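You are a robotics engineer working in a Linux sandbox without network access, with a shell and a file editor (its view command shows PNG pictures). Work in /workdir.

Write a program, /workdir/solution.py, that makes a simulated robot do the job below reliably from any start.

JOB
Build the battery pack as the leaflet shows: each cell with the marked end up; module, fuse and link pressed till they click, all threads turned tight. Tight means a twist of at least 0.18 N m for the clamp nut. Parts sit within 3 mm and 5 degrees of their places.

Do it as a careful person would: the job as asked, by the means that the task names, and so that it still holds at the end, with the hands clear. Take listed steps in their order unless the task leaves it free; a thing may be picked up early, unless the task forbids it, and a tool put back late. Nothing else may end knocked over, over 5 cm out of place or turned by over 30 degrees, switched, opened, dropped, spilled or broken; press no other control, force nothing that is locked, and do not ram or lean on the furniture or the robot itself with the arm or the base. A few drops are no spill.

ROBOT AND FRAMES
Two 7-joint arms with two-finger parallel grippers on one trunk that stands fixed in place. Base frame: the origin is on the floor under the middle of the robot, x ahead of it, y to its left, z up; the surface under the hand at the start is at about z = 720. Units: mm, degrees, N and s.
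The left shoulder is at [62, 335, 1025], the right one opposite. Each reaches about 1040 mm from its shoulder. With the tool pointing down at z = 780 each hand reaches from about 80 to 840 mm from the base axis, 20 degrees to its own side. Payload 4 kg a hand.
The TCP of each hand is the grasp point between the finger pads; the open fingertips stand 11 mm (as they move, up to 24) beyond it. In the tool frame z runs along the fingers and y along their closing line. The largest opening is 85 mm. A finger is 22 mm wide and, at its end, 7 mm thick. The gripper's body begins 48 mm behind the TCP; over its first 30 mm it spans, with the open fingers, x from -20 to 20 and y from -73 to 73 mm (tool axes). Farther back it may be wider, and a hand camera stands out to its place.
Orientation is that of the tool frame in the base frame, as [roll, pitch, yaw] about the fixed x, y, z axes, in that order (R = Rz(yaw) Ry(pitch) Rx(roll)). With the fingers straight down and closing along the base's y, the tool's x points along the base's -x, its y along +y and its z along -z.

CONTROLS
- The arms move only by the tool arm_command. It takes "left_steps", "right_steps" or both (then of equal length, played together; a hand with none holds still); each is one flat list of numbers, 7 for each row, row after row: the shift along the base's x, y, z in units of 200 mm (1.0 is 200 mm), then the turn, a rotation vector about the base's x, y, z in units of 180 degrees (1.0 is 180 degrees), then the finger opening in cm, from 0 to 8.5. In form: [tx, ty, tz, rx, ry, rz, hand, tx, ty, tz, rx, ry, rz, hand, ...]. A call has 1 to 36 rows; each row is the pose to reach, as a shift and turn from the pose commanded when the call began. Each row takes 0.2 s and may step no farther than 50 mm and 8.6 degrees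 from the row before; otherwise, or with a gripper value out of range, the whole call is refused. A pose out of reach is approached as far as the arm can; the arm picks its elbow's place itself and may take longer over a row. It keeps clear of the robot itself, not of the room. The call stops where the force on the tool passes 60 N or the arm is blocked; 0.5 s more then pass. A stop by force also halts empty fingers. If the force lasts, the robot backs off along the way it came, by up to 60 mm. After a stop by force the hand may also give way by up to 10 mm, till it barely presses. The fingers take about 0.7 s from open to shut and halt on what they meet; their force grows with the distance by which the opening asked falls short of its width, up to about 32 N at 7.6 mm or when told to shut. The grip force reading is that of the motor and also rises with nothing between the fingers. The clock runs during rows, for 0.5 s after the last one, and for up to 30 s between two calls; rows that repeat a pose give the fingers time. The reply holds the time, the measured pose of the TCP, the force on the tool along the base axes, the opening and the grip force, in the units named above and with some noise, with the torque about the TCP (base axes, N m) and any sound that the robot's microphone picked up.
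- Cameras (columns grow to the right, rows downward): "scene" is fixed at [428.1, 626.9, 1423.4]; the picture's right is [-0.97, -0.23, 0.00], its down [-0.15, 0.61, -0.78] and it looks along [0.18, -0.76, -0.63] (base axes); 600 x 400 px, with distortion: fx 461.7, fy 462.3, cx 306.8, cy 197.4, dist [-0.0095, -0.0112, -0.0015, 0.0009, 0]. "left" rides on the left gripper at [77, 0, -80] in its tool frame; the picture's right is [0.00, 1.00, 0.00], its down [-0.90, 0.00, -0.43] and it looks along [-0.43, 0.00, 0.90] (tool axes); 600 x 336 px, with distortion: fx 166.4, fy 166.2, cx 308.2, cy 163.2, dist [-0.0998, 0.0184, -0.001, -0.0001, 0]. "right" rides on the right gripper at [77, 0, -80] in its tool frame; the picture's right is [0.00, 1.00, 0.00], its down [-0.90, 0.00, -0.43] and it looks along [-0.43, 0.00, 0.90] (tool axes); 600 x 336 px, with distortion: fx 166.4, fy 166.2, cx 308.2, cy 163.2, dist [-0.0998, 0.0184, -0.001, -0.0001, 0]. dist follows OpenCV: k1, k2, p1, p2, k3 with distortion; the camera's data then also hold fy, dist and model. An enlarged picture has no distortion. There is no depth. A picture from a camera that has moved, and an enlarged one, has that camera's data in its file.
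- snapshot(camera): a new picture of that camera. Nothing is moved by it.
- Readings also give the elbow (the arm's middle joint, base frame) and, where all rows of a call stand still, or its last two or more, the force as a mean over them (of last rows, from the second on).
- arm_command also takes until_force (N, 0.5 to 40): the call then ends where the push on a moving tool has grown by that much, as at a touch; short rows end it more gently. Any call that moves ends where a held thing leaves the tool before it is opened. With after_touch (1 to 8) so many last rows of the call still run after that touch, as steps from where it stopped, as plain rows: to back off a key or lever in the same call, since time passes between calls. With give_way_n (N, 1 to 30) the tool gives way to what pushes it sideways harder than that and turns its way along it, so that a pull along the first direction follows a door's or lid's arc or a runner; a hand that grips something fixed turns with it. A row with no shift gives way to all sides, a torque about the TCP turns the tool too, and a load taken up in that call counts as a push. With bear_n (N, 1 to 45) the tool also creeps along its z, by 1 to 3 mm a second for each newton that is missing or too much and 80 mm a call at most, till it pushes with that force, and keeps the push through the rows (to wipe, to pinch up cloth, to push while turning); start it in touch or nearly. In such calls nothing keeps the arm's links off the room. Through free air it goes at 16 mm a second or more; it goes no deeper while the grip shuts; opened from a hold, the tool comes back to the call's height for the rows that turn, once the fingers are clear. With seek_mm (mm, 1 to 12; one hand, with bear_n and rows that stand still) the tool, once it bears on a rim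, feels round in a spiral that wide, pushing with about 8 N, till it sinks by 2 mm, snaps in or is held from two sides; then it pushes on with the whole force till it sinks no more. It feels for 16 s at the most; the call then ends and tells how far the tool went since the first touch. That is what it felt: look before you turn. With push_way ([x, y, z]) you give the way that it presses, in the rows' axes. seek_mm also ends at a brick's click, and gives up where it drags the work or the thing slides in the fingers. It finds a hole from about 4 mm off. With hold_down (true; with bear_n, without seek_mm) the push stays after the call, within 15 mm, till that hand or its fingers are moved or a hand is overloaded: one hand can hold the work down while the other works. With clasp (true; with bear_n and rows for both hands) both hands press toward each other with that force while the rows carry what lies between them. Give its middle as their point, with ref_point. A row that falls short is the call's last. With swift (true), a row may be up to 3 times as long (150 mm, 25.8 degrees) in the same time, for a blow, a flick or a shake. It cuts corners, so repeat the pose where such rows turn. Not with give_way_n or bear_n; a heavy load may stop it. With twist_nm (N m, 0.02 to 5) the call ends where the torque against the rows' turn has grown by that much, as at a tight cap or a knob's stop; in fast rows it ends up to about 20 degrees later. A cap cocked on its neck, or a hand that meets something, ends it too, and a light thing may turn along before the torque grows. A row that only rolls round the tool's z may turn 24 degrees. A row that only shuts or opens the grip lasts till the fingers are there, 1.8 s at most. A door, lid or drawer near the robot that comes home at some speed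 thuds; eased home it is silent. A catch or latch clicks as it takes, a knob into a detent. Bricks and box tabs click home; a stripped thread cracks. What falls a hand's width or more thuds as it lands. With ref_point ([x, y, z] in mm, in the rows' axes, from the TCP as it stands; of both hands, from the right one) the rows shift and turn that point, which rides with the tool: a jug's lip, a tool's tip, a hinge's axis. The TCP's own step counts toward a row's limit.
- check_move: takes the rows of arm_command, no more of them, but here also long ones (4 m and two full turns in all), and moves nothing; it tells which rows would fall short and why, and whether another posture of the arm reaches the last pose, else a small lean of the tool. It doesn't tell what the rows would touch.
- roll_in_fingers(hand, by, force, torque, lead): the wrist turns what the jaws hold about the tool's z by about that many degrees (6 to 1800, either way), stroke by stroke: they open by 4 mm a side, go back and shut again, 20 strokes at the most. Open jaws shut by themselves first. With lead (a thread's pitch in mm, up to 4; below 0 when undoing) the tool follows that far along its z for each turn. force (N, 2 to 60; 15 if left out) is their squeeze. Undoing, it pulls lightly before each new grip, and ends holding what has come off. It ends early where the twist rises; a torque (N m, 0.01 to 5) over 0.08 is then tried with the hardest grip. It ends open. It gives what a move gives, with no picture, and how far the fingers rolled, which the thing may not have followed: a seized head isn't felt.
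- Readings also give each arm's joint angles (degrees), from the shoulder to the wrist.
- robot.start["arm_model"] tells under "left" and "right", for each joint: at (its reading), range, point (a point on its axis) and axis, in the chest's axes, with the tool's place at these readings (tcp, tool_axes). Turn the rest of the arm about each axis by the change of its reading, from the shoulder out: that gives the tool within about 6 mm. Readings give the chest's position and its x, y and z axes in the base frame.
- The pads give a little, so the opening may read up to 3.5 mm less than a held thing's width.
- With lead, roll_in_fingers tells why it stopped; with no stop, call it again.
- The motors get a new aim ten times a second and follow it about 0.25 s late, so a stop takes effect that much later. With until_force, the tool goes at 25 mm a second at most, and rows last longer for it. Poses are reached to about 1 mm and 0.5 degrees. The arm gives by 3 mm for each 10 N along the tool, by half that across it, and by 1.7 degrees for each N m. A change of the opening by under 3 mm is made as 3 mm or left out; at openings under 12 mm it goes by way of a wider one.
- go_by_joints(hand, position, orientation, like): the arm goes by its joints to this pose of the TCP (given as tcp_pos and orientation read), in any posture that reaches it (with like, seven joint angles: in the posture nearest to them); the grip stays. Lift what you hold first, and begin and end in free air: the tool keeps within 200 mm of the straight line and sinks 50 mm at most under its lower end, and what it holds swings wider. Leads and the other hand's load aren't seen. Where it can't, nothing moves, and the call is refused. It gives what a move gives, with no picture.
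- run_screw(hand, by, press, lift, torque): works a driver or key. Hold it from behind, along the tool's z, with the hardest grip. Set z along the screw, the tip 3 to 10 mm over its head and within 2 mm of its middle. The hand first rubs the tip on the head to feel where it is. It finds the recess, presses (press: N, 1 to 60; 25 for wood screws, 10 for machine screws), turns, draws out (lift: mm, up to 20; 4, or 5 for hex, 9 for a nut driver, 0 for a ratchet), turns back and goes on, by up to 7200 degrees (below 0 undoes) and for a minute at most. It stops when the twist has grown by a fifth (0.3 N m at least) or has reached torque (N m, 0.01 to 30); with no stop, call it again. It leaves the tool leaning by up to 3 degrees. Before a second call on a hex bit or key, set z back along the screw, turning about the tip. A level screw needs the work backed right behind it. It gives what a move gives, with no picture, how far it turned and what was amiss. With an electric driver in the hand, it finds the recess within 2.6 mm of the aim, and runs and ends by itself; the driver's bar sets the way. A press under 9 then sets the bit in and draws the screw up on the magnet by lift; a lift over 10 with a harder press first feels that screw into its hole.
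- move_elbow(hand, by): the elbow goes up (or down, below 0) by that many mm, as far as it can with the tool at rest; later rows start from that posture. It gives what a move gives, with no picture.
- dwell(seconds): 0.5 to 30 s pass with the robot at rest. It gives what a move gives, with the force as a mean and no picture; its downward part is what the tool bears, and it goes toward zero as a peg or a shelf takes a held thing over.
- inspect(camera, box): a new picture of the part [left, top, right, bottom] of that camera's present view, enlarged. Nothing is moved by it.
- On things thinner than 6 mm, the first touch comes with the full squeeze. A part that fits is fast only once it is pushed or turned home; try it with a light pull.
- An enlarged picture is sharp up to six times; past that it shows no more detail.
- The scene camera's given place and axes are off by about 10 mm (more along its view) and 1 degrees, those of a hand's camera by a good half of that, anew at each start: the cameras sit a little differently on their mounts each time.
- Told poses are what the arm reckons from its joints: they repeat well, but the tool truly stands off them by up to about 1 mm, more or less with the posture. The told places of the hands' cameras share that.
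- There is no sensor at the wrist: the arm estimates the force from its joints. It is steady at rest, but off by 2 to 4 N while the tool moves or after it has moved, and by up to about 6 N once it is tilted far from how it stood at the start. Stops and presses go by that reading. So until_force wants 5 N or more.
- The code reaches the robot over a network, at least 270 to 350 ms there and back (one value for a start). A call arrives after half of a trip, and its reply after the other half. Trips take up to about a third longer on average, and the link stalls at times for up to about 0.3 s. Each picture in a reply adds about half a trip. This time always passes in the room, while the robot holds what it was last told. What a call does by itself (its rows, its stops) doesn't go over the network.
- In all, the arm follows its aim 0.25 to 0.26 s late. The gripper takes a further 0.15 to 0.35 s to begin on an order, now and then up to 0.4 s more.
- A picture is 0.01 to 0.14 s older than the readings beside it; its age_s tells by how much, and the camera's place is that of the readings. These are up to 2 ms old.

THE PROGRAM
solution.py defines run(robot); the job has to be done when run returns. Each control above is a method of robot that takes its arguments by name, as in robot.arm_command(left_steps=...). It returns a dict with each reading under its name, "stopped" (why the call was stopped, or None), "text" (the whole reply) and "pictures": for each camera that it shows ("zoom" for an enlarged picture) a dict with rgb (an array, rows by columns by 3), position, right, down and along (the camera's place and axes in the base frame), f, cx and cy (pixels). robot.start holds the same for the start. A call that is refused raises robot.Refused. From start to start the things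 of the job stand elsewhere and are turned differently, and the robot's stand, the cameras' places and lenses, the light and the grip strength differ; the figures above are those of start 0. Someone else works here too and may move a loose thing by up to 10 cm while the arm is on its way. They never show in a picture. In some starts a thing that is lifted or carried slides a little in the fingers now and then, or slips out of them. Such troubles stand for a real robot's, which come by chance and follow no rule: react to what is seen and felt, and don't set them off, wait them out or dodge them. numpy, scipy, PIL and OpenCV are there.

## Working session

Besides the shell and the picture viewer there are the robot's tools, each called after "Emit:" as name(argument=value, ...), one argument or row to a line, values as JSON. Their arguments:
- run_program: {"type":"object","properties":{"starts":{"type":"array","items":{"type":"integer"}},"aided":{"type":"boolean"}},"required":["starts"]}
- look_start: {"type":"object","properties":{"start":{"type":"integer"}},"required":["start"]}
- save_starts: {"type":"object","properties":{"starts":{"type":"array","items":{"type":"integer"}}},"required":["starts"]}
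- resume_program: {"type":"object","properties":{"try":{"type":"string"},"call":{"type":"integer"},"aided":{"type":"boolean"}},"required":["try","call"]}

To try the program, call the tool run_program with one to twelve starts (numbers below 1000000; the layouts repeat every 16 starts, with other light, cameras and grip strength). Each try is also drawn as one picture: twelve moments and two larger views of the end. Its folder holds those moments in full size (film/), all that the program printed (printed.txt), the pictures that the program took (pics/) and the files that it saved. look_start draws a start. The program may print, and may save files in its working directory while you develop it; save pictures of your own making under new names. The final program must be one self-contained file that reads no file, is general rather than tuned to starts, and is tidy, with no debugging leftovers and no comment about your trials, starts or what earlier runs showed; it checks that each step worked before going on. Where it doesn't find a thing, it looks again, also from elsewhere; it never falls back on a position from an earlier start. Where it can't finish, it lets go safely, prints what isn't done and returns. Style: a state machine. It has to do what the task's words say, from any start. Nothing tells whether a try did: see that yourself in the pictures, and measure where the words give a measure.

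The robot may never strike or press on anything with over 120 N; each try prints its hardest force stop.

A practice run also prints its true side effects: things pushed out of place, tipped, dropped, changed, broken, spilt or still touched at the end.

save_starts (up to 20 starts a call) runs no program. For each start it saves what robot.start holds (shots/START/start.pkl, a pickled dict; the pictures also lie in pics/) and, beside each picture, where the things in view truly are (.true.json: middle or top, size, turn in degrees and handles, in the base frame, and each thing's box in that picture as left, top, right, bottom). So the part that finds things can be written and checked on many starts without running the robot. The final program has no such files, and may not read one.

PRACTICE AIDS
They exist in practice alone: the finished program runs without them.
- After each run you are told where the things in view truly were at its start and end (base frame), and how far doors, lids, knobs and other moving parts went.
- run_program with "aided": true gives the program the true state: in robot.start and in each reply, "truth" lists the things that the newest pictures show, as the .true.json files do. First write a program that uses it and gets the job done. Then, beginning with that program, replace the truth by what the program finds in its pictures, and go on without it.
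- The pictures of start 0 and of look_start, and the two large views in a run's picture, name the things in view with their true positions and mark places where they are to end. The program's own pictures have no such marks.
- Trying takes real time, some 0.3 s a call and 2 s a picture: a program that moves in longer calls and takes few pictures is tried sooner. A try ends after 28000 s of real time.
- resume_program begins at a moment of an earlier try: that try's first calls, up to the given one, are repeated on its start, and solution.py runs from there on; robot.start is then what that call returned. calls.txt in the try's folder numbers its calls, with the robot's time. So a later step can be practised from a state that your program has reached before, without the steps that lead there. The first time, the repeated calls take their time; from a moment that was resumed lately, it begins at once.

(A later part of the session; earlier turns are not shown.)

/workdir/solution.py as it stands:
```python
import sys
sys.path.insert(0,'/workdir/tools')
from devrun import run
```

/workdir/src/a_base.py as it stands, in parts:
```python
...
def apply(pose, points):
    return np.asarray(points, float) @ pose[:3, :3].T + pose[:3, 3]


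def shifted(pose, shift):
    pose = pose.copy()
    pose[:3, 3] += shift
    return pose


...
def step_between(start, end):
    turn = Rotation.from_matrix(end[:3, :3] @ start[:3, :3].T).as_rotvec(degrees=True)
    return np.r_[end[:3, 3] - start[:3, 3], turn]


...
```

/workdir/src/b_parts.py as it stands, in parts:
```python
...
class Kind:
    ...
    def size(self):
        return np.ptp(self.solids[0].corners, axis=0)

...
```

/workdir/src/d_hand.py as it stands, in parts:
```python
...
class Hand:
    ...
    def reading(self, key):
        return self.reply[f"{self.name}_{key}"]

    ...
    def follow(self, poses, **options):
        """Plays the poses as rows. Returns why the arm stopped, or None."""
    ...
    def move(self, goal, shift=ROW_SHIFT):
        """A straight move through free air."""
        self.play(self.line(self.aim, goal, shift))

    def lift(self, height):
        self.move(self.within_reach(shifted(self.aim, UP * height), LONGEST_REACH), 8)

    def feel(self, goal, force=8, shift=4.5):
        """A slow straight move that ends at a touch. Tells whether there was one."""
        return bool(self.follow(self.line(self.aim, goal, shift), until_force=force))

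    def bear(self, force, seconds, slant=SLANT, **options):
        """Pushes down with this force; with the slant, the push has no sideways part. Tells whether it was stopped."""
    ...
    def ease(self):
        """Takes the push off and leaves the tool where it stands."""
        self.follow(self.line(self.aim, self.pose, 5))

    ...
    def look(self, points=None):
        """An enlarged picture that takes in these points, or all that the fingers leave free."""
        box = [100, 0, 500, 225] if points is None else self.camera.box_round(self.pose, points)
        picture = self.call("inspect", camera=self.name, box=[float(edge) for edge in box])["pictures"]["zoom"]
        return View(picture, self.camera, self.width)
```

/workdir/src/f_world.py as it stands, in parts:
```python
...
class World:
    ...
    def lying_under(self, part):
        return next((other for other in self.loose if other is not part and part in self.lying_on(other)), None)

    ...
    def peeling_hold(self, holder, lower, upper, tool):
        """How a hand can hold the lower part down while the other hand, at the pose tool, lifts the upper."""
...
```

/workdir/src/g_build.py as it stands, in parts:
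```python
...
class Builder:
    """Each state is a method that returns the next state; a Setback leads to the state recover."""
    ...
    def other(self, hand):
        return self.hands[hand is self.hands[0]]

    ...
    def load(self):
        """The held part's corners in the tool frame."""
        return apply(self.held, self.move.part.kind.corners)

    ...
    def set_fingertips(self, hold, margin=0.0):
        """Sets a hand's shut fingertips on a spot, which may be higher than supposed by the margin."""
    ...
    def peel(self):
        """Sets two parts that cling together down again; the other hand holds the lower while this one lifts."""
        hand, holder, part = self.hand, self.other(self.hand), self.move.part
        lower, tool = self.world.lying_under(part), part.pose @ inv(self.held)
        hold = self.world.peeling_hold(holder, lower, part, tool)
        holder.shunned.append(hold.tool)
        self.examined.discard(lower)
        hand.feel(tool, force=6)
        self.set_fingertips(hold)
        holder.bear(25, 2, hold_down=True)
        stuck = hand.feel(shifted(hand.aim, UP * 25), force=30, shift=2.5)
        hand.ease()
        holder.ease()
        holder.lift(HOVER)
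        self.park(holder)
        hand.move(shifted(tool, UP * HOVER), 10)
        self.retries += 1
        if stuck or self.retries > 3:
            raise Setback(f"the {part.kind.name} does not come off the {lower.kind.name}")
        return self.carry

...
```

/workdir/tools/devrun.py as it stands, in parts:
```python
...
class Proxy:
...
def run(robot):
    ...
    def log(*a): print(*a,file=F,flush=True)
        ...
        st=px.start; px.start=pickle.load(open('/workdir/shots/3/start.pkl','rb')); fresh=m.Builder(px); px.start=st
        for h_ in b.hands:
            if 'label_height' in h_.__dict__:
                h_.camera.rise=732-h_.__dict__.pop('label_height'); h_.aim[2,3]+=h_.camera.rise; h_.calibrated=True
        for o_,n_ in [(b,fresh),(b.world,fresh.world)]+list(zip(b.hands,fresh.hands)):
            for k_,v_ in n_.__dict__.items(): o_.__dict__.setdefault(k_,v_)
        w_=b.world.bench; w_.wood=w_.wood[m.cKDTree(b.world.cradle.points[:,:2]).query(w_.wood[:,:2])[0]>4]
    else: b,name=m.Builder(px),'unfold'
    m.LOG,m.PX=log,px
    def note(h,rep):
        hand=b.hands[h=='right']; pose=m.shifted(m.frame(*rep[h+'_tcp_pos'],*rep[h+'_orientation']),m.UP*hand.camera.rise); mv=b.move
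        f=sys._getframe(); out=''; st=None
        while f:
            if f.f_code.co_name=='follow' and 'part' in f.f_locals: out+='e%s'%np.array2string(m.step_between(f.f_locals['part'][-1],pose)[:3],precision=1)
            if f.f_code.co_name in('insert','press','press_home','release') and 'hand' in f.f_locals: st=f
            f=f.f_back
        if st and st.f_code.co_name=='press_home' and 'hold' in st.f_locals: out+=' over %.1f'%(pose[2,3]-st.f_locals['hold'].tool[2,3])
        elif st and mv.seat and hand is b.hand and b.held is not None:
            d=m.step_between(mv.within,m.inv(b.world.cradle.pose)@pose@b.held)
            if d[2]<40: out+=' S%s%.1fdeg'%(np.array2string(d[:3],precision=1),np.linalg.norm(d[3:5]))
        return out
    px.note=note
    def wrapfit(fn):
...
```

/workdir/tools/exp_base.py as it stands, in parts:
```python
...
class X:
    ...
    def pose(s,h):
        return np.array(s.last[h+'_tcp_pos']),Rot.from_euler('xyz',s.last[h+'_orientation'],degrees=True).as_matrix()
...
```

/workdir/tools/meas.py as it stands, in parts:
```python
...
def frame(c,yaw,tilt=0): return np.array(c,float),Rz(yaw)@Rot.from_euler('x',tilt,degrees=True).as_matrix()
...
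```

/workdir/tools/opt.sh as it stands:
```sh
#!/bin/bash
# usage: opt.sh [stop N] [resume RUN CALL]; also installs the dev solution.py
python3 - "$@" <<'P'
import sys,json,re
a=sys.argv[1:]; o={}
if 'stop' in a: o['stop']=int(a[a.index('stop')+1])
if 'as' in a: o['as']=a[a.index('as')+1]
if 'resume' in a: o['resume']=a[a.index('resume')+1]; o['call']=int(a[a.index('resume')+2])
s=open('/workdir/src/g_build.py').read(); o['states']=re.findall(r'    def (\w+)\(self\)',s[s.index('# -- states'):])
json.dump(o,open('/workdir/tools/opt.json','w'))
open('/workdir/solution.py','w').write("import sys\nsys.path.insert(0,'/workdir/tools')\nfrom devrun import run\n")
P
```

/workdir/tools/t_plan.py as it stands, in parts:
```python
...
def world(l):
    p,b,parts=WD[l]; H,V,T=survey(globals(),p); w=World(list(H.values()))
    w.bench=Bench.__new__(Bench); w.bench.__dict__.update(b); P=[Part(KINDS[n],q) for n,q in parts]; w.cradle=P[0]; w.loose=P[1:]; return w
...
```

```bash
cd /workdir; cat tools/sm.sh tools/lg.sh; tools/lg.sh 031_start330 286 330 | cut -c1-220
```

```text
#!/bin/bash
# sm.sh RUNNO : one-line summaries
for d in /workdir/runs/$1_start*; do n=${d##*start}; echo "== $n (L$((n%16))) seeks $(grep -c seek_mm $d/log.txt) $(tail -1 $d/log.txt | cut -c1-100)"; grep -B0 "^PRINT Setback\|^RECOVER" $d/log.txt | tr '\n' ' ' | sed 's/PRINT Setback in /\n   /g' | cut -c1-200; echo; done | grep -v '^ *$'
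#!/bin/bash
# lg.sh RUNGLOB FROMCALL [TOCALL]: compact log
f=$(ls -d /workdir/runs/$1*/log.txt | head -1)
python3 - $f ${2:-0} ${3:-99999} <<'P'
import sys,re
n=0
for l in open(sys.argv[1]):
    k=re.search(r'#(\d+)',l)
    if k: n=int(k.group(1))
    if int(sys.argv[2])<=n<=int(sys.argv[3]):
        l=re.sub(r'(left|right) joints allow a turn about the tool.s z of: \[.*?\]( \|)?','',l.rstrip()); l=re.sub(r' +',' ',l).replace('[ ','[').replace(' ]',']').replace("'",'').replace('the force on the tool changed by as much as was asked','TOUCH').replace('until_force: ','uf'); l=re.sub(r'; the commanded pose[^|]*','',l); l=re.sub(r'stopped in row (\d+) \(\w+ hand\)',r'STOP\1',l)
        print(l[:330])
P
 #287 t545 r p[399.6 -519.9 1018.3] w84.6 F[1 0 -1] e[-0.4 0.1 -0.9]
 #289 t551 l p[617.2 -7. 823.6] w23.8 F[1 0 0] e[0.2 -0.1 -0.2]
 fit 290_p1 confirm contact strip step [-0.97 0.8 0.01 -0. -0. 0.7] [0.86 0.66] err [-0.98 0.54 -0.04] tilt 4.3/2
 #291 t552 l p[616.4 -6.1 809.] w23.8 F[1 0 0] e[0.3 0. 0.2]
 #292 t556 l {uf8} p[615.5 -6.3 762.4] w23.8 F[0 1 2] e[-0.6 -0.2 -1.4]
 #293 t557 l p[615.5 -6.1 764.7] w16.0 F[0 1 4] e[-0.6 0. 0.9]
 #294 t559 l p[616.3 -5.8 823.5] w16.0 F[0 0 -1] e[0.2 0.3 -0.3]
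CARRY #294 t559
 fit 295_p2 came_along clamp step [0. 0. 0. 0. 0. 0.] [-0.49 0.] err [-0.87 -0.7 -58.51] tilt 0.1/2
 fit 295_p3 came_along clamp step [-4.28 -1.56 -0.01 -0. -0. 1.23] [0.27 0.5] err [-4.4 -1.9 2.6] tilt 0.1/2
PEEL #295 t559
 #296 t574 l {uf6} p[616.1 -5.8 764.7] w16.0 F[0 1 3] e[0.6 0.2 2.3]
 #298 t584 r p[632.2 -95.7 852.] w0.0 F[-1 -2 -1] e[0.2 0.4 -0.3]
 #299 t585 r p[631.8 -95.1 817.9] w0.0 F[-1 -1 -1] e[-0.2 1. -0.7]
 #300 t587 r p[632. -96.1 772.8] w0.0 F[-1 -1 0] e[-0. 0. -0.8]
 #301 t589 r {uf8} p[632.1 -95.8 758.5] w0.0 F[-3 -2 6] e[0.1 0.3 3.9]
 #302 t592 r {bear_n: 25, hold_down: True} p[631.6 -96. 758.] w0.0 F[-1 -1 28] e[-0.4 0.1 3.4]
 #303 t595 l {uf30} p[613.4 -7.8 779.8] w16.8 F[4 -7 -9] e[-2.1 -1.8 -7.6]
 #304 t596 l p[613. -7.3 778.8] w16.8 F[2 -1 0] e[-0.4 0.5 -1.]
 #305 t598 r p[631.9 -96. 757.9] w0.0 F[-1 -2 0] e[0.3 0. -0.1]
 #306 t600 r p[631.6 -95.9 818.4] w0.0 F[0 -1 -2] e[0. 0.1 0.4]
 #308 t609 r p[406.8 -508.2 1013.8] w0.0 F[0 -1 0] e[0.2 -0.3 0.4]
 #309 t610 r p[400. -519.7 1019.2] w0.0 F[1 0 -1] e[0. 0.3 0.]
 #310 t612 l p[615.2 -5.9 822.4] w16.8 F[0 0 -1] e[-0.3 0.1 0.]
CARRY #310 t612
 fit 311_p4 came_along clamp step [0. 0. 0. 0. 0. 0.] [-0.49 0.] err [2.13 -4.7 -57.51] tilt 0.1/9
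 fit 311_p5 came_along clamp step [-4.98 1.94 0. 0.01 -0. -4.78] [-0.12 0.34] err [-3.24 -2.66 2.46] tilt 0.2/9
PEEL #311 t612
 #312 t627 l {uf6} p[616.2 -6. 766.1] w16.0 F[1 0 2] e[0.7 0. 3.7] STOP14: TOUCH
 #314 t635 r p[632.1 -95.4 863.2] w0.0 F[-2 -2 -1] e[0.1 0.7 -0.5]
 #315 t637 r p[632.2 -95.9 818.6] w0.0 F[-1 -2 -1] e[0.2 0.2 -0.]
 #316 t638 r p[631.4 -96.1 773.3] w0.0 F[-1 0 0] e[-0.6 0. -0.3]
 #317 t641 r {uf8} p[632.4 -95.5 758.6] w0.0 F[-2 -1 6] e[0.4 0.6 4.]
 #318 t644 r {bear_n: 25, hold_down: True} p[631.6 -95.9 758.2] w0.0 F[0 0 27] e[-0.4 0.2 3.6]
 #319 t646 l {uf30} p[613.9 -9.7 786.7] w16.8 F[3 -5 -8] e[-1.6 -3.7 -4.4]
 #320 t648 l p[613.5 -9.6 787.2] w16.8 F[0 2 0] e[-0.4 0.1 0.5]
 #321 t649 r p[631.7 -95.8 758.4] w0.0 F[0 -1 0] e[0.1 0.1 0.2]
 #322 t652 r p[631.4 -95.4 818.4] w0.0 F[0 -1 -2] e[-0.2 0.5 0.2]
 #324 t660 r p[407. -508.3 1013.5] w0.0 F[1 0 -1] e[0.4 -0.4 0.1]
 #325 t662 r p[400. -520.1 1019.5] w0.0 F[0 0 -1] e[0. -0.1 0.3]
 #326 t663 l p[615.8 -5.9 823.1] w16.8 F[0 0 -1] e[0.3 0.1 0.7]
CARRY #326 t663
 fit 327_p6 came_along clamp step [0. 0. 0. 0. 0. 0.] [-0.47 0.] err [-0.87 -5.7 -55.51] tilt 0.1/14
 fit 327_p7 came_along clamp step [-4.96 2.36 -0. 0.01 -0. -4.89] [0.01 0.3] err [-5.64 -3.16 5.16] tilt 0.3/14
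PEEL #327 t663
 #328 t678 l {uf6} p[615.5 -6.6 768.9] w16.0 F[1 0 2] e[-0. -0.6 6.5] STOP14: TOUCH
 #330 t687 r p[635.3 -81.4 833.6] w0.0 F[0 -1 0] e[0.3 -0.1 -0.]
```

```bash
cd /workdir; ls runs/031_start330/ck | sort -n | tr '\n' ' '; tools/lg.sh 031_start330 330 470 | grep -v "^ #.* e\[[^]]*\] *$" | cut -c1-260 | head -70; ls runs/031_start330/pics | sed -n 1,8p
```

```text
285.pkl 294.pkl 295.pkl 310.pkl 311.pkl 326.pkl 327.pkl 342.pkl 343.pkl 358.pkl 368.pkl 444.pkl 452.pkl 458.pkl 466.pkl 542.pkl 550.pkl 556.pkl 563.pkl 564.pkl 579.pkl 580.pkl 585.pkl 588.pkl 665.pkl 673.pkl 679.pkl 686.pkl 693.pkl 700.pkl 712.pkl 715.pkl 726.pkl 729.pkl 740.pkl CARRY #342 t714
 fit 343_p8 came_along clamp step [0. 0. 0. 0. 0. 0.] [-0.49 0.] err [-0.87 -5.7 -51.51] tilt 0.1/16
 fit 343_p9 came_along clamp step [-6.84 1.12 -0.02 -0. 0. -2.2] [-0.01 0.23] err [-7.72 -4.42 8.53] tilt 0.3/16
PEEL #343 t714
 #344 t729 l {uf6} p[615.7 -5.3 771.] w16.0 F[2 0 -1] e[0.2 0.7 8.6] STOP14: TOUCH
PRINT Setback in peel: the contact strip does not come off the clamp
 truth [(cradle, [731, 42, 765], 0), (cell, [753, 77, 764], 0), (cell, [749, 4, 764], 180), (cell, [747, -20, 764], 0), (cell, [752, 52, 764], 180), (cell, [750, 29, 764], 0), (cell, [755, 100, 764], 180), (cell, [757, 124, 764], 0), (cell, [745, -43, 764], 18
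RECOVER #358 t767
SET_DOWN #361 t771
 fit 364_o1 check_hold contact strip step [0.94 -0. 0.65 0. -0.01 -0.] [0.03] err [0.01 3.38 5.76] tilt 0.3/13
 fit 364_o2 check_hold contact strip step [3.04 0. 1.48 -0. -6.53 0.] [0.11] err [2.24 3.38 4.39] tilt 6.7/13
 #366 t783 l {uf6} p[547.4 280.8 766.5] w16.0 F[0 1 1] e[0.9 0. 14.7] STOP9: TOUCH
RECOVER #368 t787
UNFOLD #375 t796
 #376 t804 l go_by_joints{position: [480, 330, 1040]} p[480.2 329.6 1040.1] w25.0 F[0 0 -1]
 #377 t807 r go_by_joints{position: [480, -330, 1040]} p[480.1 -329.8 1040.] w0.0 F[0 -1 0]
SURVEY #377 t807
 label (16, array([-3.2 , 2.28, -0.07, 1.85]))
CHOOSE #444 t898
EXAMINE #444 t898
 fit 452_p10 confirm clamp step [-0.37 1.45 0.03 0.01 -0. 0.05] [0.72 0.34] err [-0.84 1.56 -3.07] tilt 0.2/18
CHOOSE #452 t928
EXAMINE #452 t928
 fit 458_p11 confirm contact strip step [-0.42 0.99 0.45 0.61 0.94 0.34] [0.86 0.79] err [0.29 0.45 -0.36] tilt 19.9/20
CHOOSE #458 t942
FETCH #458 t942 contact strip>[630.54 27.67] [543.02 282.29 730.11] l+15/-179:0.2 l+15/0:0.1
 fit 461_p12 confirm contact strip step [-0.87 0.67 0. 0.01 0. 0.55] [0.75 0.74] err [-0.59 1.13 -0.36] tilt 19.9/20
 #465 t956 l p[555.4 284.5 797.1] w0.0 F[0 1 0] e[0.1 0.2 -19.4] STOP5: the held thing left the tool
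 tq [-0.2, 0.24, 0.02] [(cradle, [731, 42, 765], -94.0)]
PRINT Setback in fetch: the left arm was held up: STOP5: the held thing left the tool
 truth [(cradle, [731, 42, 765], 0), (cell, [753, 77, 764], 0), (cell, [749, 4, 764], 180), (cell, [747, -20, 764], 0), (cell, [752, 52, 764], 180), (cell, [750, 29, 764], 0), (cell, [755, 100, 764], 180), (cell, [757, 124, 764], 0), (cell, [745, -43, 764], 18
RECOVER #466 t956
326_zoom.json
326_zoom.png
331_zoom.json
331_zoom.png
337_zoom.json
337_zoom.png
354_zoom.json
354_zoom.png
```

```bash
cd /workdir; python3 - <<'P'
import re
p='src/g_build.py'; s=open(p).read()
old='''        stuck = hand.feel(shifted(hand.aim, UP * 25), force=30, shift=2.5)
        hand.ease()
'''
new='''        aside = lower.pose[:3, 0] * np.sign((part.pose - lower.pose)[:3, 3] @ lower.pose[:3, 0])
        stuck = hand.feel(shifted(hand.aim, 22 * aside + 3 * UP), force=30, shift=2.5)
        stuck = stuck or hand.feel(shifted(hand.aim, UP * 20), force=30, shift=2.5)
        hand.ease()
'''
assert old in s
s=s.replace(old,new)
s=s.replace('''        hand.move(shifted(tool, UP * HOVER), 10)
        self.retries += 1''','''        hand.move(shifted(tool, UP * HOVER), 10)
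        self.retries += 1''')
open(p,'w').write(s)
P
tools/opt.sh stop 9 resume 031_start330 295; cat tools/opt.json
```

```text
{"stop": 9, "resume": "031_start330", "call": 295, "states": ["unfold", "survey", "choose", "examine", "fetch", "carry", "peel", "hand_over", "set_down", "draw_cradle", "insert", "screw_on", "tighten", "press", "release", "press_home", "recover", "finish"]}
```

Emit:
resume_program(
  try="031_start330",
  call=295,
  aided=true,
)

```text
start 330: the program ran to its end; ended at 1021 s after 218 calls; force stops 1, the hardest at 60 N; side effects: none; picture: runs/032_start330/film.png
truly, at the start (base frame, mm): pack cradle middle [733.0, 40.0, 765.0], turned -94.0 degrees; pack cell middle [575.0, 354.0, 752.0], turned 25.0 degrees; pack cell middle [743.0, 394.0, 752.0], turned 56.0 degrees; pack cell middle [618.0, 324.0, 752.0], turned 49.0 degrees; pack cell middle [715.0, 323.0, 758.0], turned -90.0 degrees; pack cell middle [588.0, 224.0, 752.0], turned 161.0 degrees; pack cell middle [715.0, 277.0, 758.0], turned -90.0 degrees; pack cell middle [633.0, 171.0, 752.0], turned -65.0 degrees; pack cell middle [772.0, 256.0, 752.0], turned -163.0 degrees; cell clamp middle [631.0, -1.0, 726.0], turned 82.0 degrees; contact strip middle [619.0, -7.0, 738.0], turned -100.0 degrees; clamp nut middle [671.0, -200.0, 727.0], turned 85.0 degrees; clamp nut middle [776.0, -230.0, 727.0], turned -102.0 degrees; guard module middle [527.0, -162.0, 729.0], turned 60.0 degrees; pack fuse middle [620.0, -161.0, 724.0], turned -129.0 degrees; arming link middle [631.0, -304.0, 726.0], turned 171.0 degrees
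truly, at the end (base frame, mm): pack cradle middle [731.0, 42.0, 765.0], turned -94.0 degrees; pack cell middle [754.0, 77.0, 764.0], turned 81.0 degrees; pack cell middle [749.0, 4.0, 764.0], turned 75.0 degrees; pack cell middle [747.0, -20.0, 764.0], turned -14.0 degrees; pack cell middle [752.0, 52.0, 764.0], turned 132.0 degrees; pack cell middle [750.0, 29.0, 764.0], turned -128.0 degrees; pack cell middle [755.0, 100.0, 764.0], turned 141.0 degrees; pack cell middle [757.0, 124.0, 764.0], turned -84.0 degrees; pack cell middle [745.0, -43.0, 764.0], turned -63.0 degrees; cell clamp middle [645.0, 99.0, 730.0], turned 98.0 degrees; contact strip middle [619.0, 87.0, 734.0], turned -89.0 degrees; clamp nut middle [671.0, -200.0, 727.0], turned 85.0 degrees; clamp nut middle [776.0, -230.0, 727.0], turned -102.0 degrees; guard module middle [527.0, -162.0, 729.0], turned 60.0 degrees; pack fuse middle [620.0, -161.0, 724.0], turned -129.0 degrees; arming link middle [631.0, -304.0, 726.0], turned 171.0 degrees
Setback in peel: the contact strip does not come off the clamp
Setback in set_down: the contact strip came down on something
Setback in set_down: the contact strip came down on something
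Setback in set_down: the contact strip came down on something
Setback in set_down: the contact strip came down on something
Setback in set_down: the contact strip came down on something
Setback in set_down: the left arm was held up: stopped in row 1 (left hand): the held thing left the tool; the commanded pose is now the measured one
Not done: clamp, contact strip, right nut, left nut, guard module, fuse, link
```

```bash
cd /workdir; tools/lg.sh 032_start330 295 365 | cut -c1-200 | grep -v " r p\["; cat runs/032_start330/calls.txt | sed -n 1,5p; ls runs/032_start330/pics | head -20 | tr '\n' ' '
```

```text
PEEL #295 t0
 #296 t574 l {uf6} p[615.9 -6.2 764.6] w16.0 F[0 1 4] e[0.4 -0.2 2.2]
 #301 t589 r {uf8} p[632.2 -95.4 758.5] w0.0 F[-3 -2 5] e[0.2 0.7 3.9]
 #302 t591 r {bear_n: 25, hold_down: True} p[631.7 -95.6 758.] w0.0 F[-1 -2 27] e[-0.3 0.5 3.4]
 #303 t594 l {uf30} p[602.2 -3.4 767.] w16.8 F[14 -8 -3] e[8.4 -0.6 1.6]
 #304 t597 l {uf30} p[592.5 -2.9 781.] w16.8 F[1 0 1] e[-1.3 -0.1 -4.4] stops so far: 1, the hardest at 60 N | STOP8: the force on the tool passed its limit at 60 N (the readings are from after the st
 #305 t598 l p[592.4 -2.9 781.] w16.8 F[1 0 1] e[-0.1 0. 0.] stops so far: 1, the hardest at 60 N
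 #311 t614 l p[614.5 -6.5 822.8] w16.8 F[0 1 -1] e[-1. -0.5 0.4] stops so far: 1, the hardest at 60 N
PRINT Setback in peel: the contact strip does not come off the clamp
 truth [(cradle, [731, 42, 765], 0), (cell, [753, 77, 764], 0), (cell, [749, 4, 764], 180), (cell, [747, -20, 764], 0), (cell, [752, 52, 764], 180), (cell, [750, 29, 764], 0), (cell, [755, 100, 764], 
RECOVER #311 t614
 #312 t615 l p[614.8 -6.4 822.] w16.8 F[1 1 -1] e[0.3 0.1 -0.8] stops so far: 1, the hardest at 60 N
 #313 t617 l p[614. -6.3 878.9] w16.8 F[0 1 -2] e[-0.5 0.2 -0.1] stops so far: 1, the hardest at 60 N
SET_DOWN #314 t618
 #316 t626 l p[547.3 280.5 863.8] w16.8 F[1 1 -1] e[0.5 -0.3 -0.6] stops so far: 1, the hardest at 60 N
 fit 317_o1 check_hold contact strip step [0.92 0. 0.54 -0. -0.02 0.] [0.13] err [-0.55 2.46 1.12] tilt 0.3/7
 fit 317_o2 check_hold contact strip step [-3.36 -0. -2.73 -0. -1.91 0.] [0.15] err [-3.72 2.46 5.37] tilt 1.7/7
 #318 t628 l p[546.4 280.8 793.] w16.8 F[1 1 1] e[-0.1 0. -0.2] stops so far: 1, the hardest at 60 N
 #319 t631 l {uf6} p[546.7 280.7 764.7] w16.0 F[0 0 2] e[0.2 -0.1 13.] stops so far: 1, the hardest at 60 N | STOP9: TOUCH
PRINT Setback in set_down: the contact strip came down on something
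 truth [(cradle, [731, 42, 765], 0), (cell, [753, 77, 764], 0), (cell, [749, 4, 764], 180), (cell, [747, -20, 764], 0), (cell, [752, 52, 764], 180), (cell, [750, 29, 764], 0), (cell, [755, 100, 764], 
RECOVER #319 t631
 #320 t632 l p[546.7 280.7 764.8] w16.0 F[0 0 1] e[0. 0. 0.1] stops so far: 1, the hardest at 60 N
 #321 t636 l p[546.5 280.5 878.9] w16.0 F[1 1 -1] e[-0.2 -0.2 -0.1] stops so far: 1, the hardest at 60 N
SET_DOWN #322 t636
 #324 t639 l p[604.9 281.1 865.1] w16.0 F[1 1 0] e[-0.1 0.3 -0.1] stops so far: 1, the hardest at 60 N
 fit 325_o3 check_hold contact strip step [0.27 0. 0.38 0.01 0.04 -0.02] [0.46] err [-0.17 1.89 1.01] tilt 0.0/1
 fit 325_o4 check_hold contact strip step [-2.05 0.01 3.68 0.02 0.04 -0.03] [0.56] err [-3.27 1.87 -1.58] tilt 0.0/1
 #326 t641 l p[604.5 280.1 793.5] w16.0 F[0 0 0] e[-0. -0.7 -0.1] stops so far: 1, the hardest at 60 N
 #327 t644 l {uf6} p[605. 280.4 764.6] w16.0 F[1 0 0] e[0.5 -0.4 12.5] stops so far: 1, the hardest at 60 N | STOP9: TOUCH
PRINT Setback in set_down: the contact strip came down on something
 truth [(cradle, [731, 42, 765], 0), (cell, [753, 77, 764], 0), (cell, [749, 4, 764], 180), (cell, [747, -20, 764], 0), (cell, [752, 52, 764], 180), (cell, [750, 29, 764], 0), (cell, [755, 100, 764], 
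RECOVER #327 t644
 #328 t645 l p[605.1 280.4 764.6] w16.0 F[1 0 0] e[0.1 0. 0.] stops so far: 1, the hardest at 60 N
 #329 t649 l p[605.2 280.6 879.7] w16.0 F[1 1 0] e[0.2 0.2 0.7] stops so far: 1, the hardest at 60 N
SET_DOWN #330 t650
 #332 t657 l p[597.3 281.1 865.] w16.0 F[1 0 1] e[-0. 0.3 -0.7] stops so far: 1, the hardest at 60 N
 fit 333_o5 check_hold contact strip step [0.07 0.01 0.03 0.02 0.03 -0.03] [0.86] err [-0.65 0.03 0.75] tilt 0.1/1
 #334 t660 l p[599.3 281.1 793.2] w16.0 F[1 1 0] e[1.5 0.4 -0.5] stops so far: 1, the hardest at 60 N
 #335 t663 l {uf6} p[599. 280.9 764.5] w16.0 F[1 1 0] e[1.2 0.2 12.3] stops so far: 1, the hardest at 60 N | STOP10: TOUCH
PRINT Setback in set_down: the contact strip came down on something
 truth [(cradle, [731, 42, 765], 0), (cell, [753, 77, 764], 0), (cell, [749, 4, 764], 180), (cell, [747, -20, 764], 0), (cell, [752, 52, 764], 180), (cell, [750, 29, 764], 0), (cell, [755, 100, 764], 
RECOVER #335 t663
 #336 t664 l p[598.8 281. 764.5] w16.0 F[0 1 0] e[-0.2 0.1 0.] stops so far: 1, the hardest at 60 N
 #337 t668 l p[598.7 280.6 879.4] w16.0 F[1 1 0] e[-0.3 -0.3 0.4] stops so far: 1, the hardest at 60 N
SET_DOWN #338 t669
 #340 t672 l p[538.5 280.5 865.5] w16.0 F[0 1 0] e[-0.7 -0.3 -0.2] stops so far: 1, the hardest at 60 N
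 fit 341_o6 check_hold contact strip step [0.01 0.01 0.01 0.02 0.03 -0.03] [0.88] err [-0.93 -0.25 1.18] tilt 0.2/1
 #342 t675 l p[539.9 281.6 794.4] w16.0 F[2 1 -1] e[0.2 0.9 0.7] stops so far: 1, the hardest at 60 N
 #343 t677 l {uf6} p[540.1 281. 764.6] w16.0 F[0 1 2] e[0.4 0.3 12.4] stops so far: 1, the hardest at 60 N | STOP9: TOUCH
 #344 t680 l p[539.3 280.2 764.6] w23.8 F[1 1 2] e[-0.4 -0.6 -0.] stops so far: 1, the hardest at 60 N
 #345 t682 l p[539.1 280.9 824.2] w23.8 F[1 0 0] e[-0.6 0.1 -0.4] stops so far: 1, the hardest at 60 N
RECOVER #345 t682
 #346 t683 l p[538.8 280.8 823.7] w23.8 F[1 0 0] e[-0.3 -0.1 -0.5] stops so far: 1, the hardest at 60 N
 #347 t685 l p[539.2 280.7 878.9] w23.8 F[1 -1 0] e[0.1 -0.2 -0.1] stops so far: 1, the hardest at 60 N
 #349 t688 l p[538.2 280.5 900.6] w23.8 F[1 0 -1] e[-0.9 -0.3 -0.4] stops so far: 1, the hardest at 60 N
 #350 t689 l p[519.3 280.9 1000.9] w23.8 F[1 0 0] e[-0.4 0.2 -0.1] stops so far: 1, the hardest at 60 N
UNFOLD #352 t691
 #353 t694 l go_by_joints{position: [480, 330, 1040]} p[480.1 330.5 1039.9] w23.8 F[1 1 0] stops so far: 1, the hardest at 60 N
 #354 t697 r go_by_joints{position: [480, -330, 1040]} p[480.3 -329.8 1039.8] w0.0 F[0 -1 0] stops so far: 1, the hardest at 60 N
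SURVEY #354 t697
 #358 t704 l p[622.6 409.9 910.9] w85.0 F[1 -1 0] e[-0.1 -0.8 -0.1] stops so far: 1, the hardest at 60 N
 #361 t708 l p[622.2 140.3 911.5] w85.0 F[0 1 0] e[-0.5 -0.4 0.5] stops so far: 1, the hardest at 60 N
 #364 t711 l p[672.7 50.4 890.7] w85.0 F[0 0 1] e[-0. -0.3 -0.3] stops so far: 1, the hardest at 60 N
1 2.8 s go_by_joints
2 4.9 s go_by_joints
3 5.2 s check_move
4 8.0 s arm_command
5 8.3 s check_move
338_zoom.json 338_zoom.png 362_zoom.json 362_zoom.png 370_zoom.json 370_zoom.png 379_zoom.json 379_zoom.png 387_zoom.json 387_zoom.png 406_zoom.json 406_zoom.png 409_zoom.json 409_zoom.png 412_zoom.json 412_zoom.png 415_zoom.json 415_zoom.png 419_zoom.json 419_zoom.png 
```

```bash
cd /workdir; ls runs/031_start330/pics/*.png | sed 's/.*\///' | sort -n | head -8 | tr '\n' ' '; ls runs/027_start330/pics/*.png | sed 's/.*\///' | sort -n | awk -F_ '$1>255 && $1<310' | tr '\n' ' '; grep -n "EXAMINE\|FETCH" runs/027_start330/log.txt | sed -n 8,16p; cat shots/10/pics/*scene*.true.json | python3 -c "
import json,sys
d=json.load(sys.stdin)
for t in (d if isinstance(d,list) else d.get('things',d)):
    if 'strip' in t['name'] or 'cell clamp' in t['name']: print(t)"
```

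```text
326_zoom.png 331_zoom.png 337_zoom.png 354_zoom.png 372_zoom.png 389_zoom.png 412_zoom.png 430_zoom.png 200:FETCH #235 t424 cell>cell 8 (minus up) [772.56 256.81 752.13] l-15/179:0.1 r-30/-93:0.6
236:EXAMINE #273 t511
241:EXAMINE #279 t524
246:FETCH #285 t538 contact strip>[543.   280.78] [618.71  -7.22 734.22] l+15/-10:0.2 l+15/-180:0.0
{'name': 'cell clamp', 'centre': [631.0, -1.0, 726.0], 'size': [232.0, 27.0, 13.0], 'yaw': 82.0, 'tilt': 0, 'foot_top_z': [720.0, 733.0], 'box': [297, 212, 355, 269]}
{'name': 'contact strip', 'centre': [619.0, -7.0, 738.0], 'size': [232.0, 26.0, 17.0], 'yaw': -100.0, 'tilt': 2, 'foot_top_z': [729.0, 747.0], 'box': [302, 213, 356, 267]}ls: cannot access 'runs/027_start330/pics/*.png': No such file or directory
```

```bash
cd /workdir; ls runs/027_start330/fits | sort -n | awk -F_ '$1>270 && $1<300' | tr '\n' ' '; df -h /workdir | tail -1; cat tools/showfit.py | head -30; for L in 1 4 5 10 15; do cat shots/$L/pics/*scene*.true.json | python3 -c "
import json,sys,numpy as np
d=json.load(sys.stdin)
T=(d if isinstance(d,list) else d.get('things',d))
s=[t for t in T if 'strip' in t['name']][0]; c=[t for t in T if 'cell clamp' in t['name']][0]
a=np.radians(c['yaw']); dd=np.array(s['centre'])-c['centre']
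print($L,'along',round(dd[0]*np.cos(a)+dd[1]*np.sin(a),1),'across',round(-dd[0]*np.sin(a)+dd[1]*np.cos(a),1),'dz',dd[2],'dyaw',(s['yaw']-c['yaw']+90)%180-90,'tilt',s['tilt'],s['foot_top_z'])"; done
```

```text
273_o20.pkl 279_p9.pkl 285_p10.pkl 290_p11.pkl 297_o21.pkl /dev/vda        252G  3.1G   79G   4% /
"""showfit.py RUN tag [tag...] : draws guess (white) and result (magenta) on the views"""
import sys; sys.path.insert(0,'/workdir/tools')
import devrun,dev,numpy as np,glob
m=devrun.module(); g=vars(m)
def loadfit(p):
    d=devrun.load(m,p); vs=[]
    for x in d.get('views',[d.get('view')]):
        v=m.View.__new__(m.View); v.__dict__.update(x); v.camera.__dict__.setdefault('rise',0.0); vs.append(v)
    d['views']=vs; return d
if __name__=='__main__':
    ims=[]
    for tag in sys.argv[2:]:
        if tag.startswith('-'): continue
        d=loadfit(glob.glob(f'/workdir/runs/{sys.argv[1]}*/fits/{tag}*.pkl')[0])
        for v in d['views']:
            if 'kind' in d: ims.append(dev.draw(g,v,[(d['kind'],d['guess'],(255,255,255)),(d['kind'],d['r'][0],(255,0,255))]))
            else: ims.append(dev.draw(g,v,[(m.CRADLE,d['near'],(255,255,255))]))
            if '-r' in sys.argv: ims.append(v.rgb)
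            if '-c' in sys.argv: ims.append(dev.PAL[v.colours])
    dev.mont(ims,'/tmp/fit.png',3 if '-r' in sys.argv and '-c' in sys.argv else 2)
1 along -64.0 across -43.0 dz 12.0 dyaw 15.0 tilt 1 [728.0, 748.0]
4 along 1.0 across -59.0 dz 12.0 dyaw -22.0 tilt 1 [729.0, 747.0]
5 along 5.0 across -41.0 dz 12.0 dyaw -11.0 tilt 1 [729.0, 747.0]
10 along -7.6 across 11.0 dz 12.0 dyaw -2.0 tilt 2 [729.0, 747.0]
15 along 76.0 across -32.0 dz 10.0 dyaw 22.0 tilt 15 [720.0, 753.0]
```

```bash
cd /workdir; tools/py tools/showfit.py 027_start330 285_p10 290_p11 297_o21 -r 2>&1 | tail -3
```

```text
(no output)
```

View /tmp/fit.png

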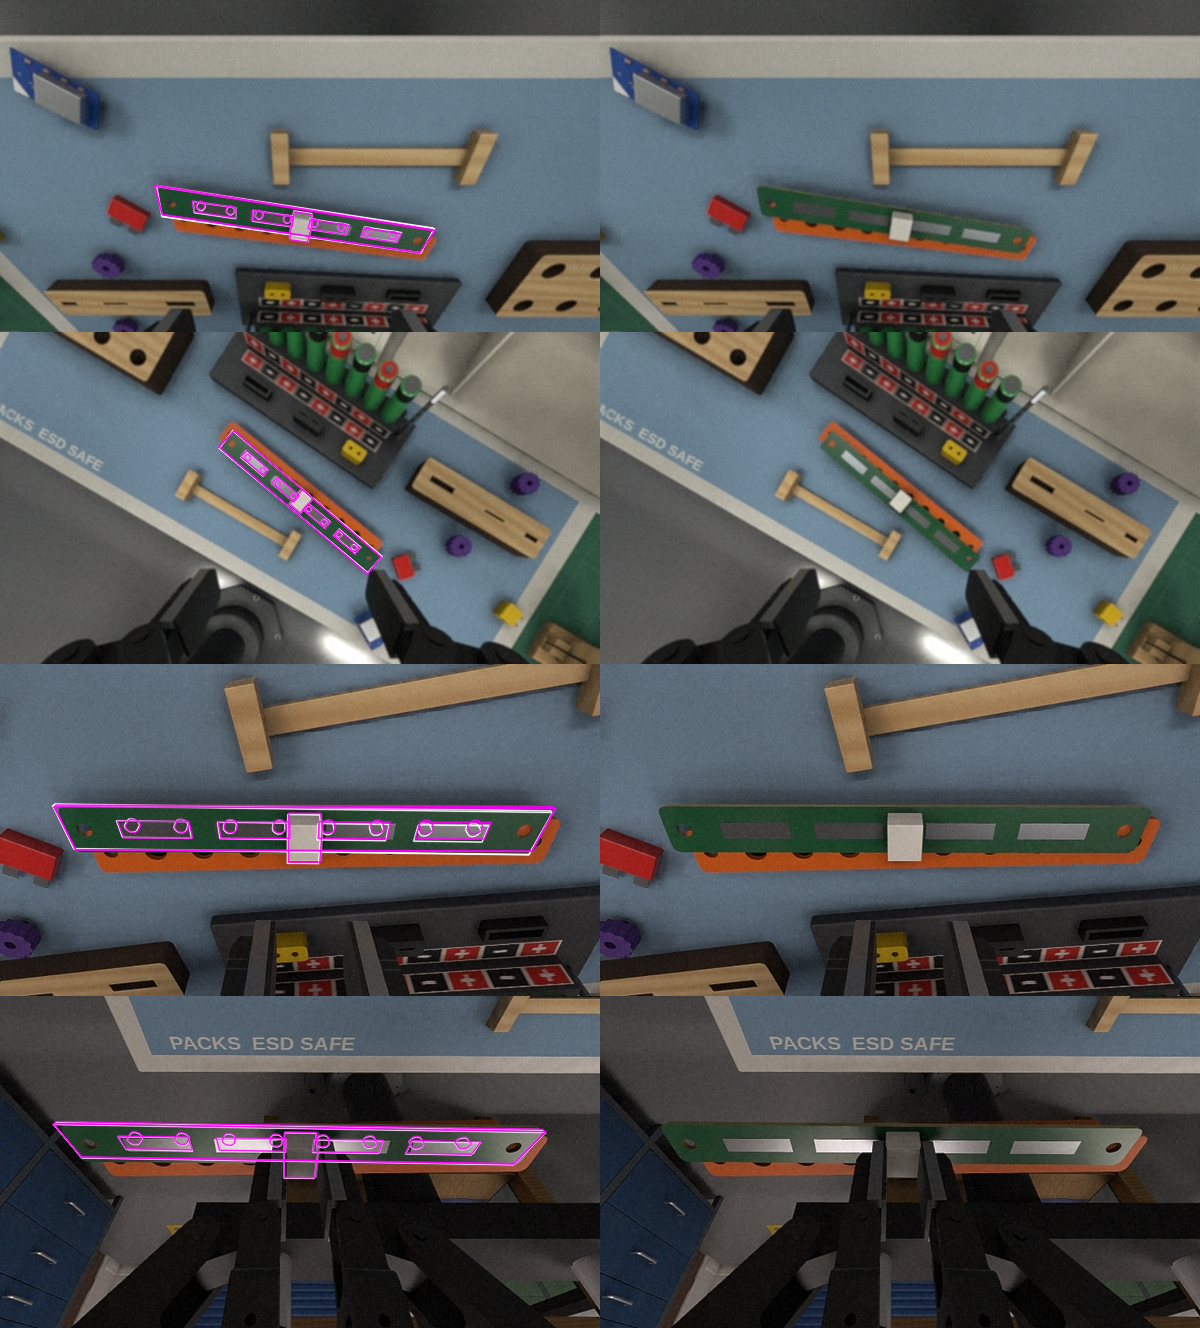

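```bash
cd /workdir; python3 - <<'P'
p='tools/devrun.py'; s=open(p).read()
s=s.replace("    m.LOG,m.PX=log,px\n","""    m.LOG,m.PX=log,px
    def truth(*names):
        px.n+=1; T=robot.snapshot(camera='scene').get('truth') or []
        log('    TRUTH',[(t['name'].split()[-1],t['centre'],t['yaw'],t['tilt']) for t in T if t['name'].split()[-1] in names])
    m.TRUTH=truth
    if opt.get('patch'): exec(open('/workdir/tools/'+opt['patch']).read(),m.__dict__)
""")
open(p,'w').write(s)
p='tools/opt.sh'; s=open(p).read()
s=s.replace("if 'as' in a:","if 'patch' in a: o['patch']=a[a.index('patch')+1]\nif 'setbacks' in a: o['setbacks']=int(a[a.index('setbacks')+1])\nif 'as' in a:")
open(p,'w').write(s)
P
cat > tools/p_peel.py <<'P'
def peel(self):
    hand, holder, part = self.hand, self.other(self.hand), self.move.part
    lower, tool = self.world.lying_under(part), part.pose @ inv(self.held)
    hold = self.world.peeling_hold(holder, lower, part, tool)
    hand.feel(tool, force=6)
    self.set_fingertips(hold)
    holder.bear(30, 2, hold_down=True)
    TRUTH('clamp','strip')
    side = np.sign((part.pose - lower.pose)[:3, 3] @ lower.pose[:3, 0])
    edge = lower.pose @ frame(side * lower.kind.size[0] / 2)
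    start = hand.aim
    for a0 in (0,10,20,30):
        poses = [shifted(edge @ frame(pitch=side * a) @ inv(edge) @ start, UP * a / 6) for a in range(a0+2, a0+11, 2)]
        st = hand.follow(poses, until_force=25)
        LOG('   tq', hand.reading('wrist_torque'), step_between(poses[-1], hand.pose))
        TRUTH('clamp','strip')
        if st: break
    hand.look(apply(lower.pose, lower.kind.corners*[3,1.1,2]))
    for k in range(3):
        st = hand.feel(shifted(hand.aim, UP * 6), force=20, shift=1.5)
        TRUTH('clamp','strip')
    hand.ease()
    holder.ease()
    holder.lift(HOVER)
    hand.lift(30)
    TRUTH('clamp','strip')
    return None
Builder.peel=peel
P
tools/opt.sh stop 9 resume 031_start330 295 patch p_peel.py
```

```text
(no output)
```

Emit:
resume_program(
  try="031_start330",
  call=295,
  aided=true,
)

```text
start 330: the program ran to its end; ended at 618 s after 28 calls; force stops 0; side effects: bp strip is still touched; picture: runs/033_start330/film.png
truly, at the start (base frame, mm): pack cradle middle [733.0, 40.0, 765.0], turned -94.0 degrees; pack cell middle [575.0, 354.0, 752.0], turned 25.0 degrees; pack cell middle [743.0, 394.0, 752.0], turned 56.0 degrees; pack cell middle [618.0, 324.0, 752.0], turned 49.0 degrees; pack cell middle [715.0, 323.0, 758.0], turned -90.0 degrees; pack cell middle [588.0, 224.0, 752.0], turned 161.0 degrees; pack cell middle [715.0, 277.0, 758.0], turned -90.0 degrees; pack cell middle [633.0, 171.0, 752.0], turned -65.0 degrees; pack cell middle [772.0, 256.0, 752.0], turned -163.0 degrees; cell clamp middle [631.0, -1.0, 726.0], turned 82.0 degrees; contact strip middle [619.0, -7.0, 738.0], turned -100.0 degrees; clamp nut middle [671.0, -200.0, 727.0], turned 85.0 degrees; clamp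 nut middle [776.0, -230.0, 727.0], turned -102.0 degrees; guard module middle [527.0, -162.0, 729.0], turned 60.0 degrees; pack fuse middle [620.0, -161.0, 724.0], turned -129.0 degrees; arming link middle [631.0, -304.0, 726.0], turned 171.0 degrees
truly, at the end (base frame, mm): pack cradle middle [731.0, 42.0, 765.0], turned -94.0 degrees; pack cell middle [753.0, 77.0, 764.0], turned 81.0 degrees; pack cell middle [749.0, 4.0, 764.0], turned 75.0 degrees; pack cell middle [747.0, -20.0, 764.0], turned -14.0 degrees; pack cell middle [752.0, 52.0, 764.0], turned 132.0 degrees; pack cell middle [750.0, 29.0, 764.0], turned -128.0 degrees; pack cell middle [755.0, 100.0, 764.0], turned 141.0 degrees; pack cell middle [757.0, 124.0, 764.0], turned -84.0 degrees; pack cell middle [745.0, -43.0, 764.0], turned -63.0 degrees; cell clamp middle [625.0, 2.0, 767.0], turned 85.0 degrees; contact strip middle [614.0, -7.0, 779.0], turned -97.0 degrees; clamp nut middle [671.0, -200.0, 727.0], turned 85.0 degrees; clamp nut middle [776.0, -230.0, 727.0], turned -102.0 degrees; guard module middle [527.0, -162.0, 729.0], turned 60.0 degrees; pack fuse middle [620.0, -161.0, 724.0], turned -129.0 degrees; arming link middle [631.0, -304.0, 726.0], turned 171.0 degrees
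Not done: clamp, contact strip, right nut, left nut, guard module, fuse, link
```

```bash
cd /workdir; tools/lg.sh 033_start330 295 365 | cut -c1-200 | grep -v " r p\["
```

```text
PEEL #295 t0
 #296 t575 l {uf6} p[616. -6.3 764.5] w16.0 F[0 1 3] e[0.5 -0.3 2.1]
 #301 t590 r {uf8} p[632.3 -95. 758.6] w0.0 F[-3 -2 6] e[0.3 1.1 4.]
 #302 t593 r {bear_n: 30, hold_down: True} p[631.5 -95.6 758.1] w0.0 F[1 0 33] e[-0.5 0.5 3.5]
 TRUTH [(clamp, [631.0, 1.0, 727.0], 83.0, 0), (strip, [619.0, -6.0, 738.0], -99.0, 2)]
 #304 t595 l {uf25} p[611.2 -5.7 763.7] w16.0 F[4 -2 1] e[0.5 -0.4 0.3]
 tq [0.02, 0.53, 0.41] [0.53 -0.4 0.28 -0.09 0.32 0.66]
 TRUTH [(clamp, [630.0, 1.0, 727.0], 83.0, 0), (strip, [618.0, -6.0, 738.0], -98.0, 2)]
 #306 t598 l {uf25} p[607.2 -5.2 763.6] w16.0 F[5 -3 0] e[1.2 -0.6 0.]
 tq [0.01, 0.4, 0.49] [1.23 -0.61 0. -0.44 0.27 0.41]
 TRUTH [(clamp, [630.0, 1.0, 727.0], 83.0, 0), (strip, [617.0, -7.0, 738.0], -98.0, 2)]
 #308 t600 l {uf25} p[602.4 -4.7 762.8] w16.0 F[4 -3 1] e[0.8 -0.8 -0.2]
 tq [0.08, 0.4, 0.5] [0.79 -0.77 -0.17 -0.48 -0.03 0.34]
 TRUTH [(clamp, [629.0, 1.0, 727.0], 84.0, 1), (strip, [617.0, -7.0, 738.0], -98.0, 2)]
 #310 t602 l {uf25} p[598.2 -4.8 761.5] w16.0 F[3 -2 0] e[0.5 -1.5 -0.1]
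 tq [0.04, 0.43, 0.45] [0.5 -1.45 -0.11 -0.15 0.12 0.28]
 TRUTH [(clamp, [628.0, 1.0, 728.0], 84.0, 1), (strip, [616.0, -7.0, 739.0], -98.0, 2)]
 #313 t605 l {uf20} p[597.4 -5.4 764.5] w16.0 F[6 -6 -4] e[-0.3 -2.1 -3.1]
 TRUTH [(clamp, [627.0, 1.0, 730.0], 85.0, 3), (strip, [615.0, -7.0, 742.0], -97.0, 2)]
 #315 t607 l {uf20} p[597. -6.2 768.9] w16.4 F[6 -6 -6] e[-0.7 -2.9 -4.7]
 TRUTH [(clamp, [626.0, 1.0, 734.0], 85.0, 7), (strip, [614.0, -7.0, 746.0], -96.0, 5)]
 #317 t609 l {uf20} p[596.6 -6. 773.2] w16.8 F[7 -6 -8] e[-1.1 -2.7 -6.4]
 TRUTH [(clamp, [624.0, 2.0, 738.0], 85.0, 11), (strip, [613.0, -7.0, 750.0], -96.0, 9)]
 #319 t611 l p[596.4 -5.5 772.9] w16.4 F[2 0 1] e[-0.2 0.5 -0.3]
 #322 t617 l p[596.9 -5.9 802.7] w16.4 F[1 0 -1] e[0.3 0.1 -0.5]
 TRUTH [(clamp, [624.0, 2.0, 766.0], 85.0, 9), (strip, [614.0, -7.0, 779.0], -97.0, 9)]
PRINT Not done: clamp, contact strip, right nut, left nut, guard module, fuse, link
END t617 [clamp, contact strip, right nut, left nut, guard module, fuse, link]
```

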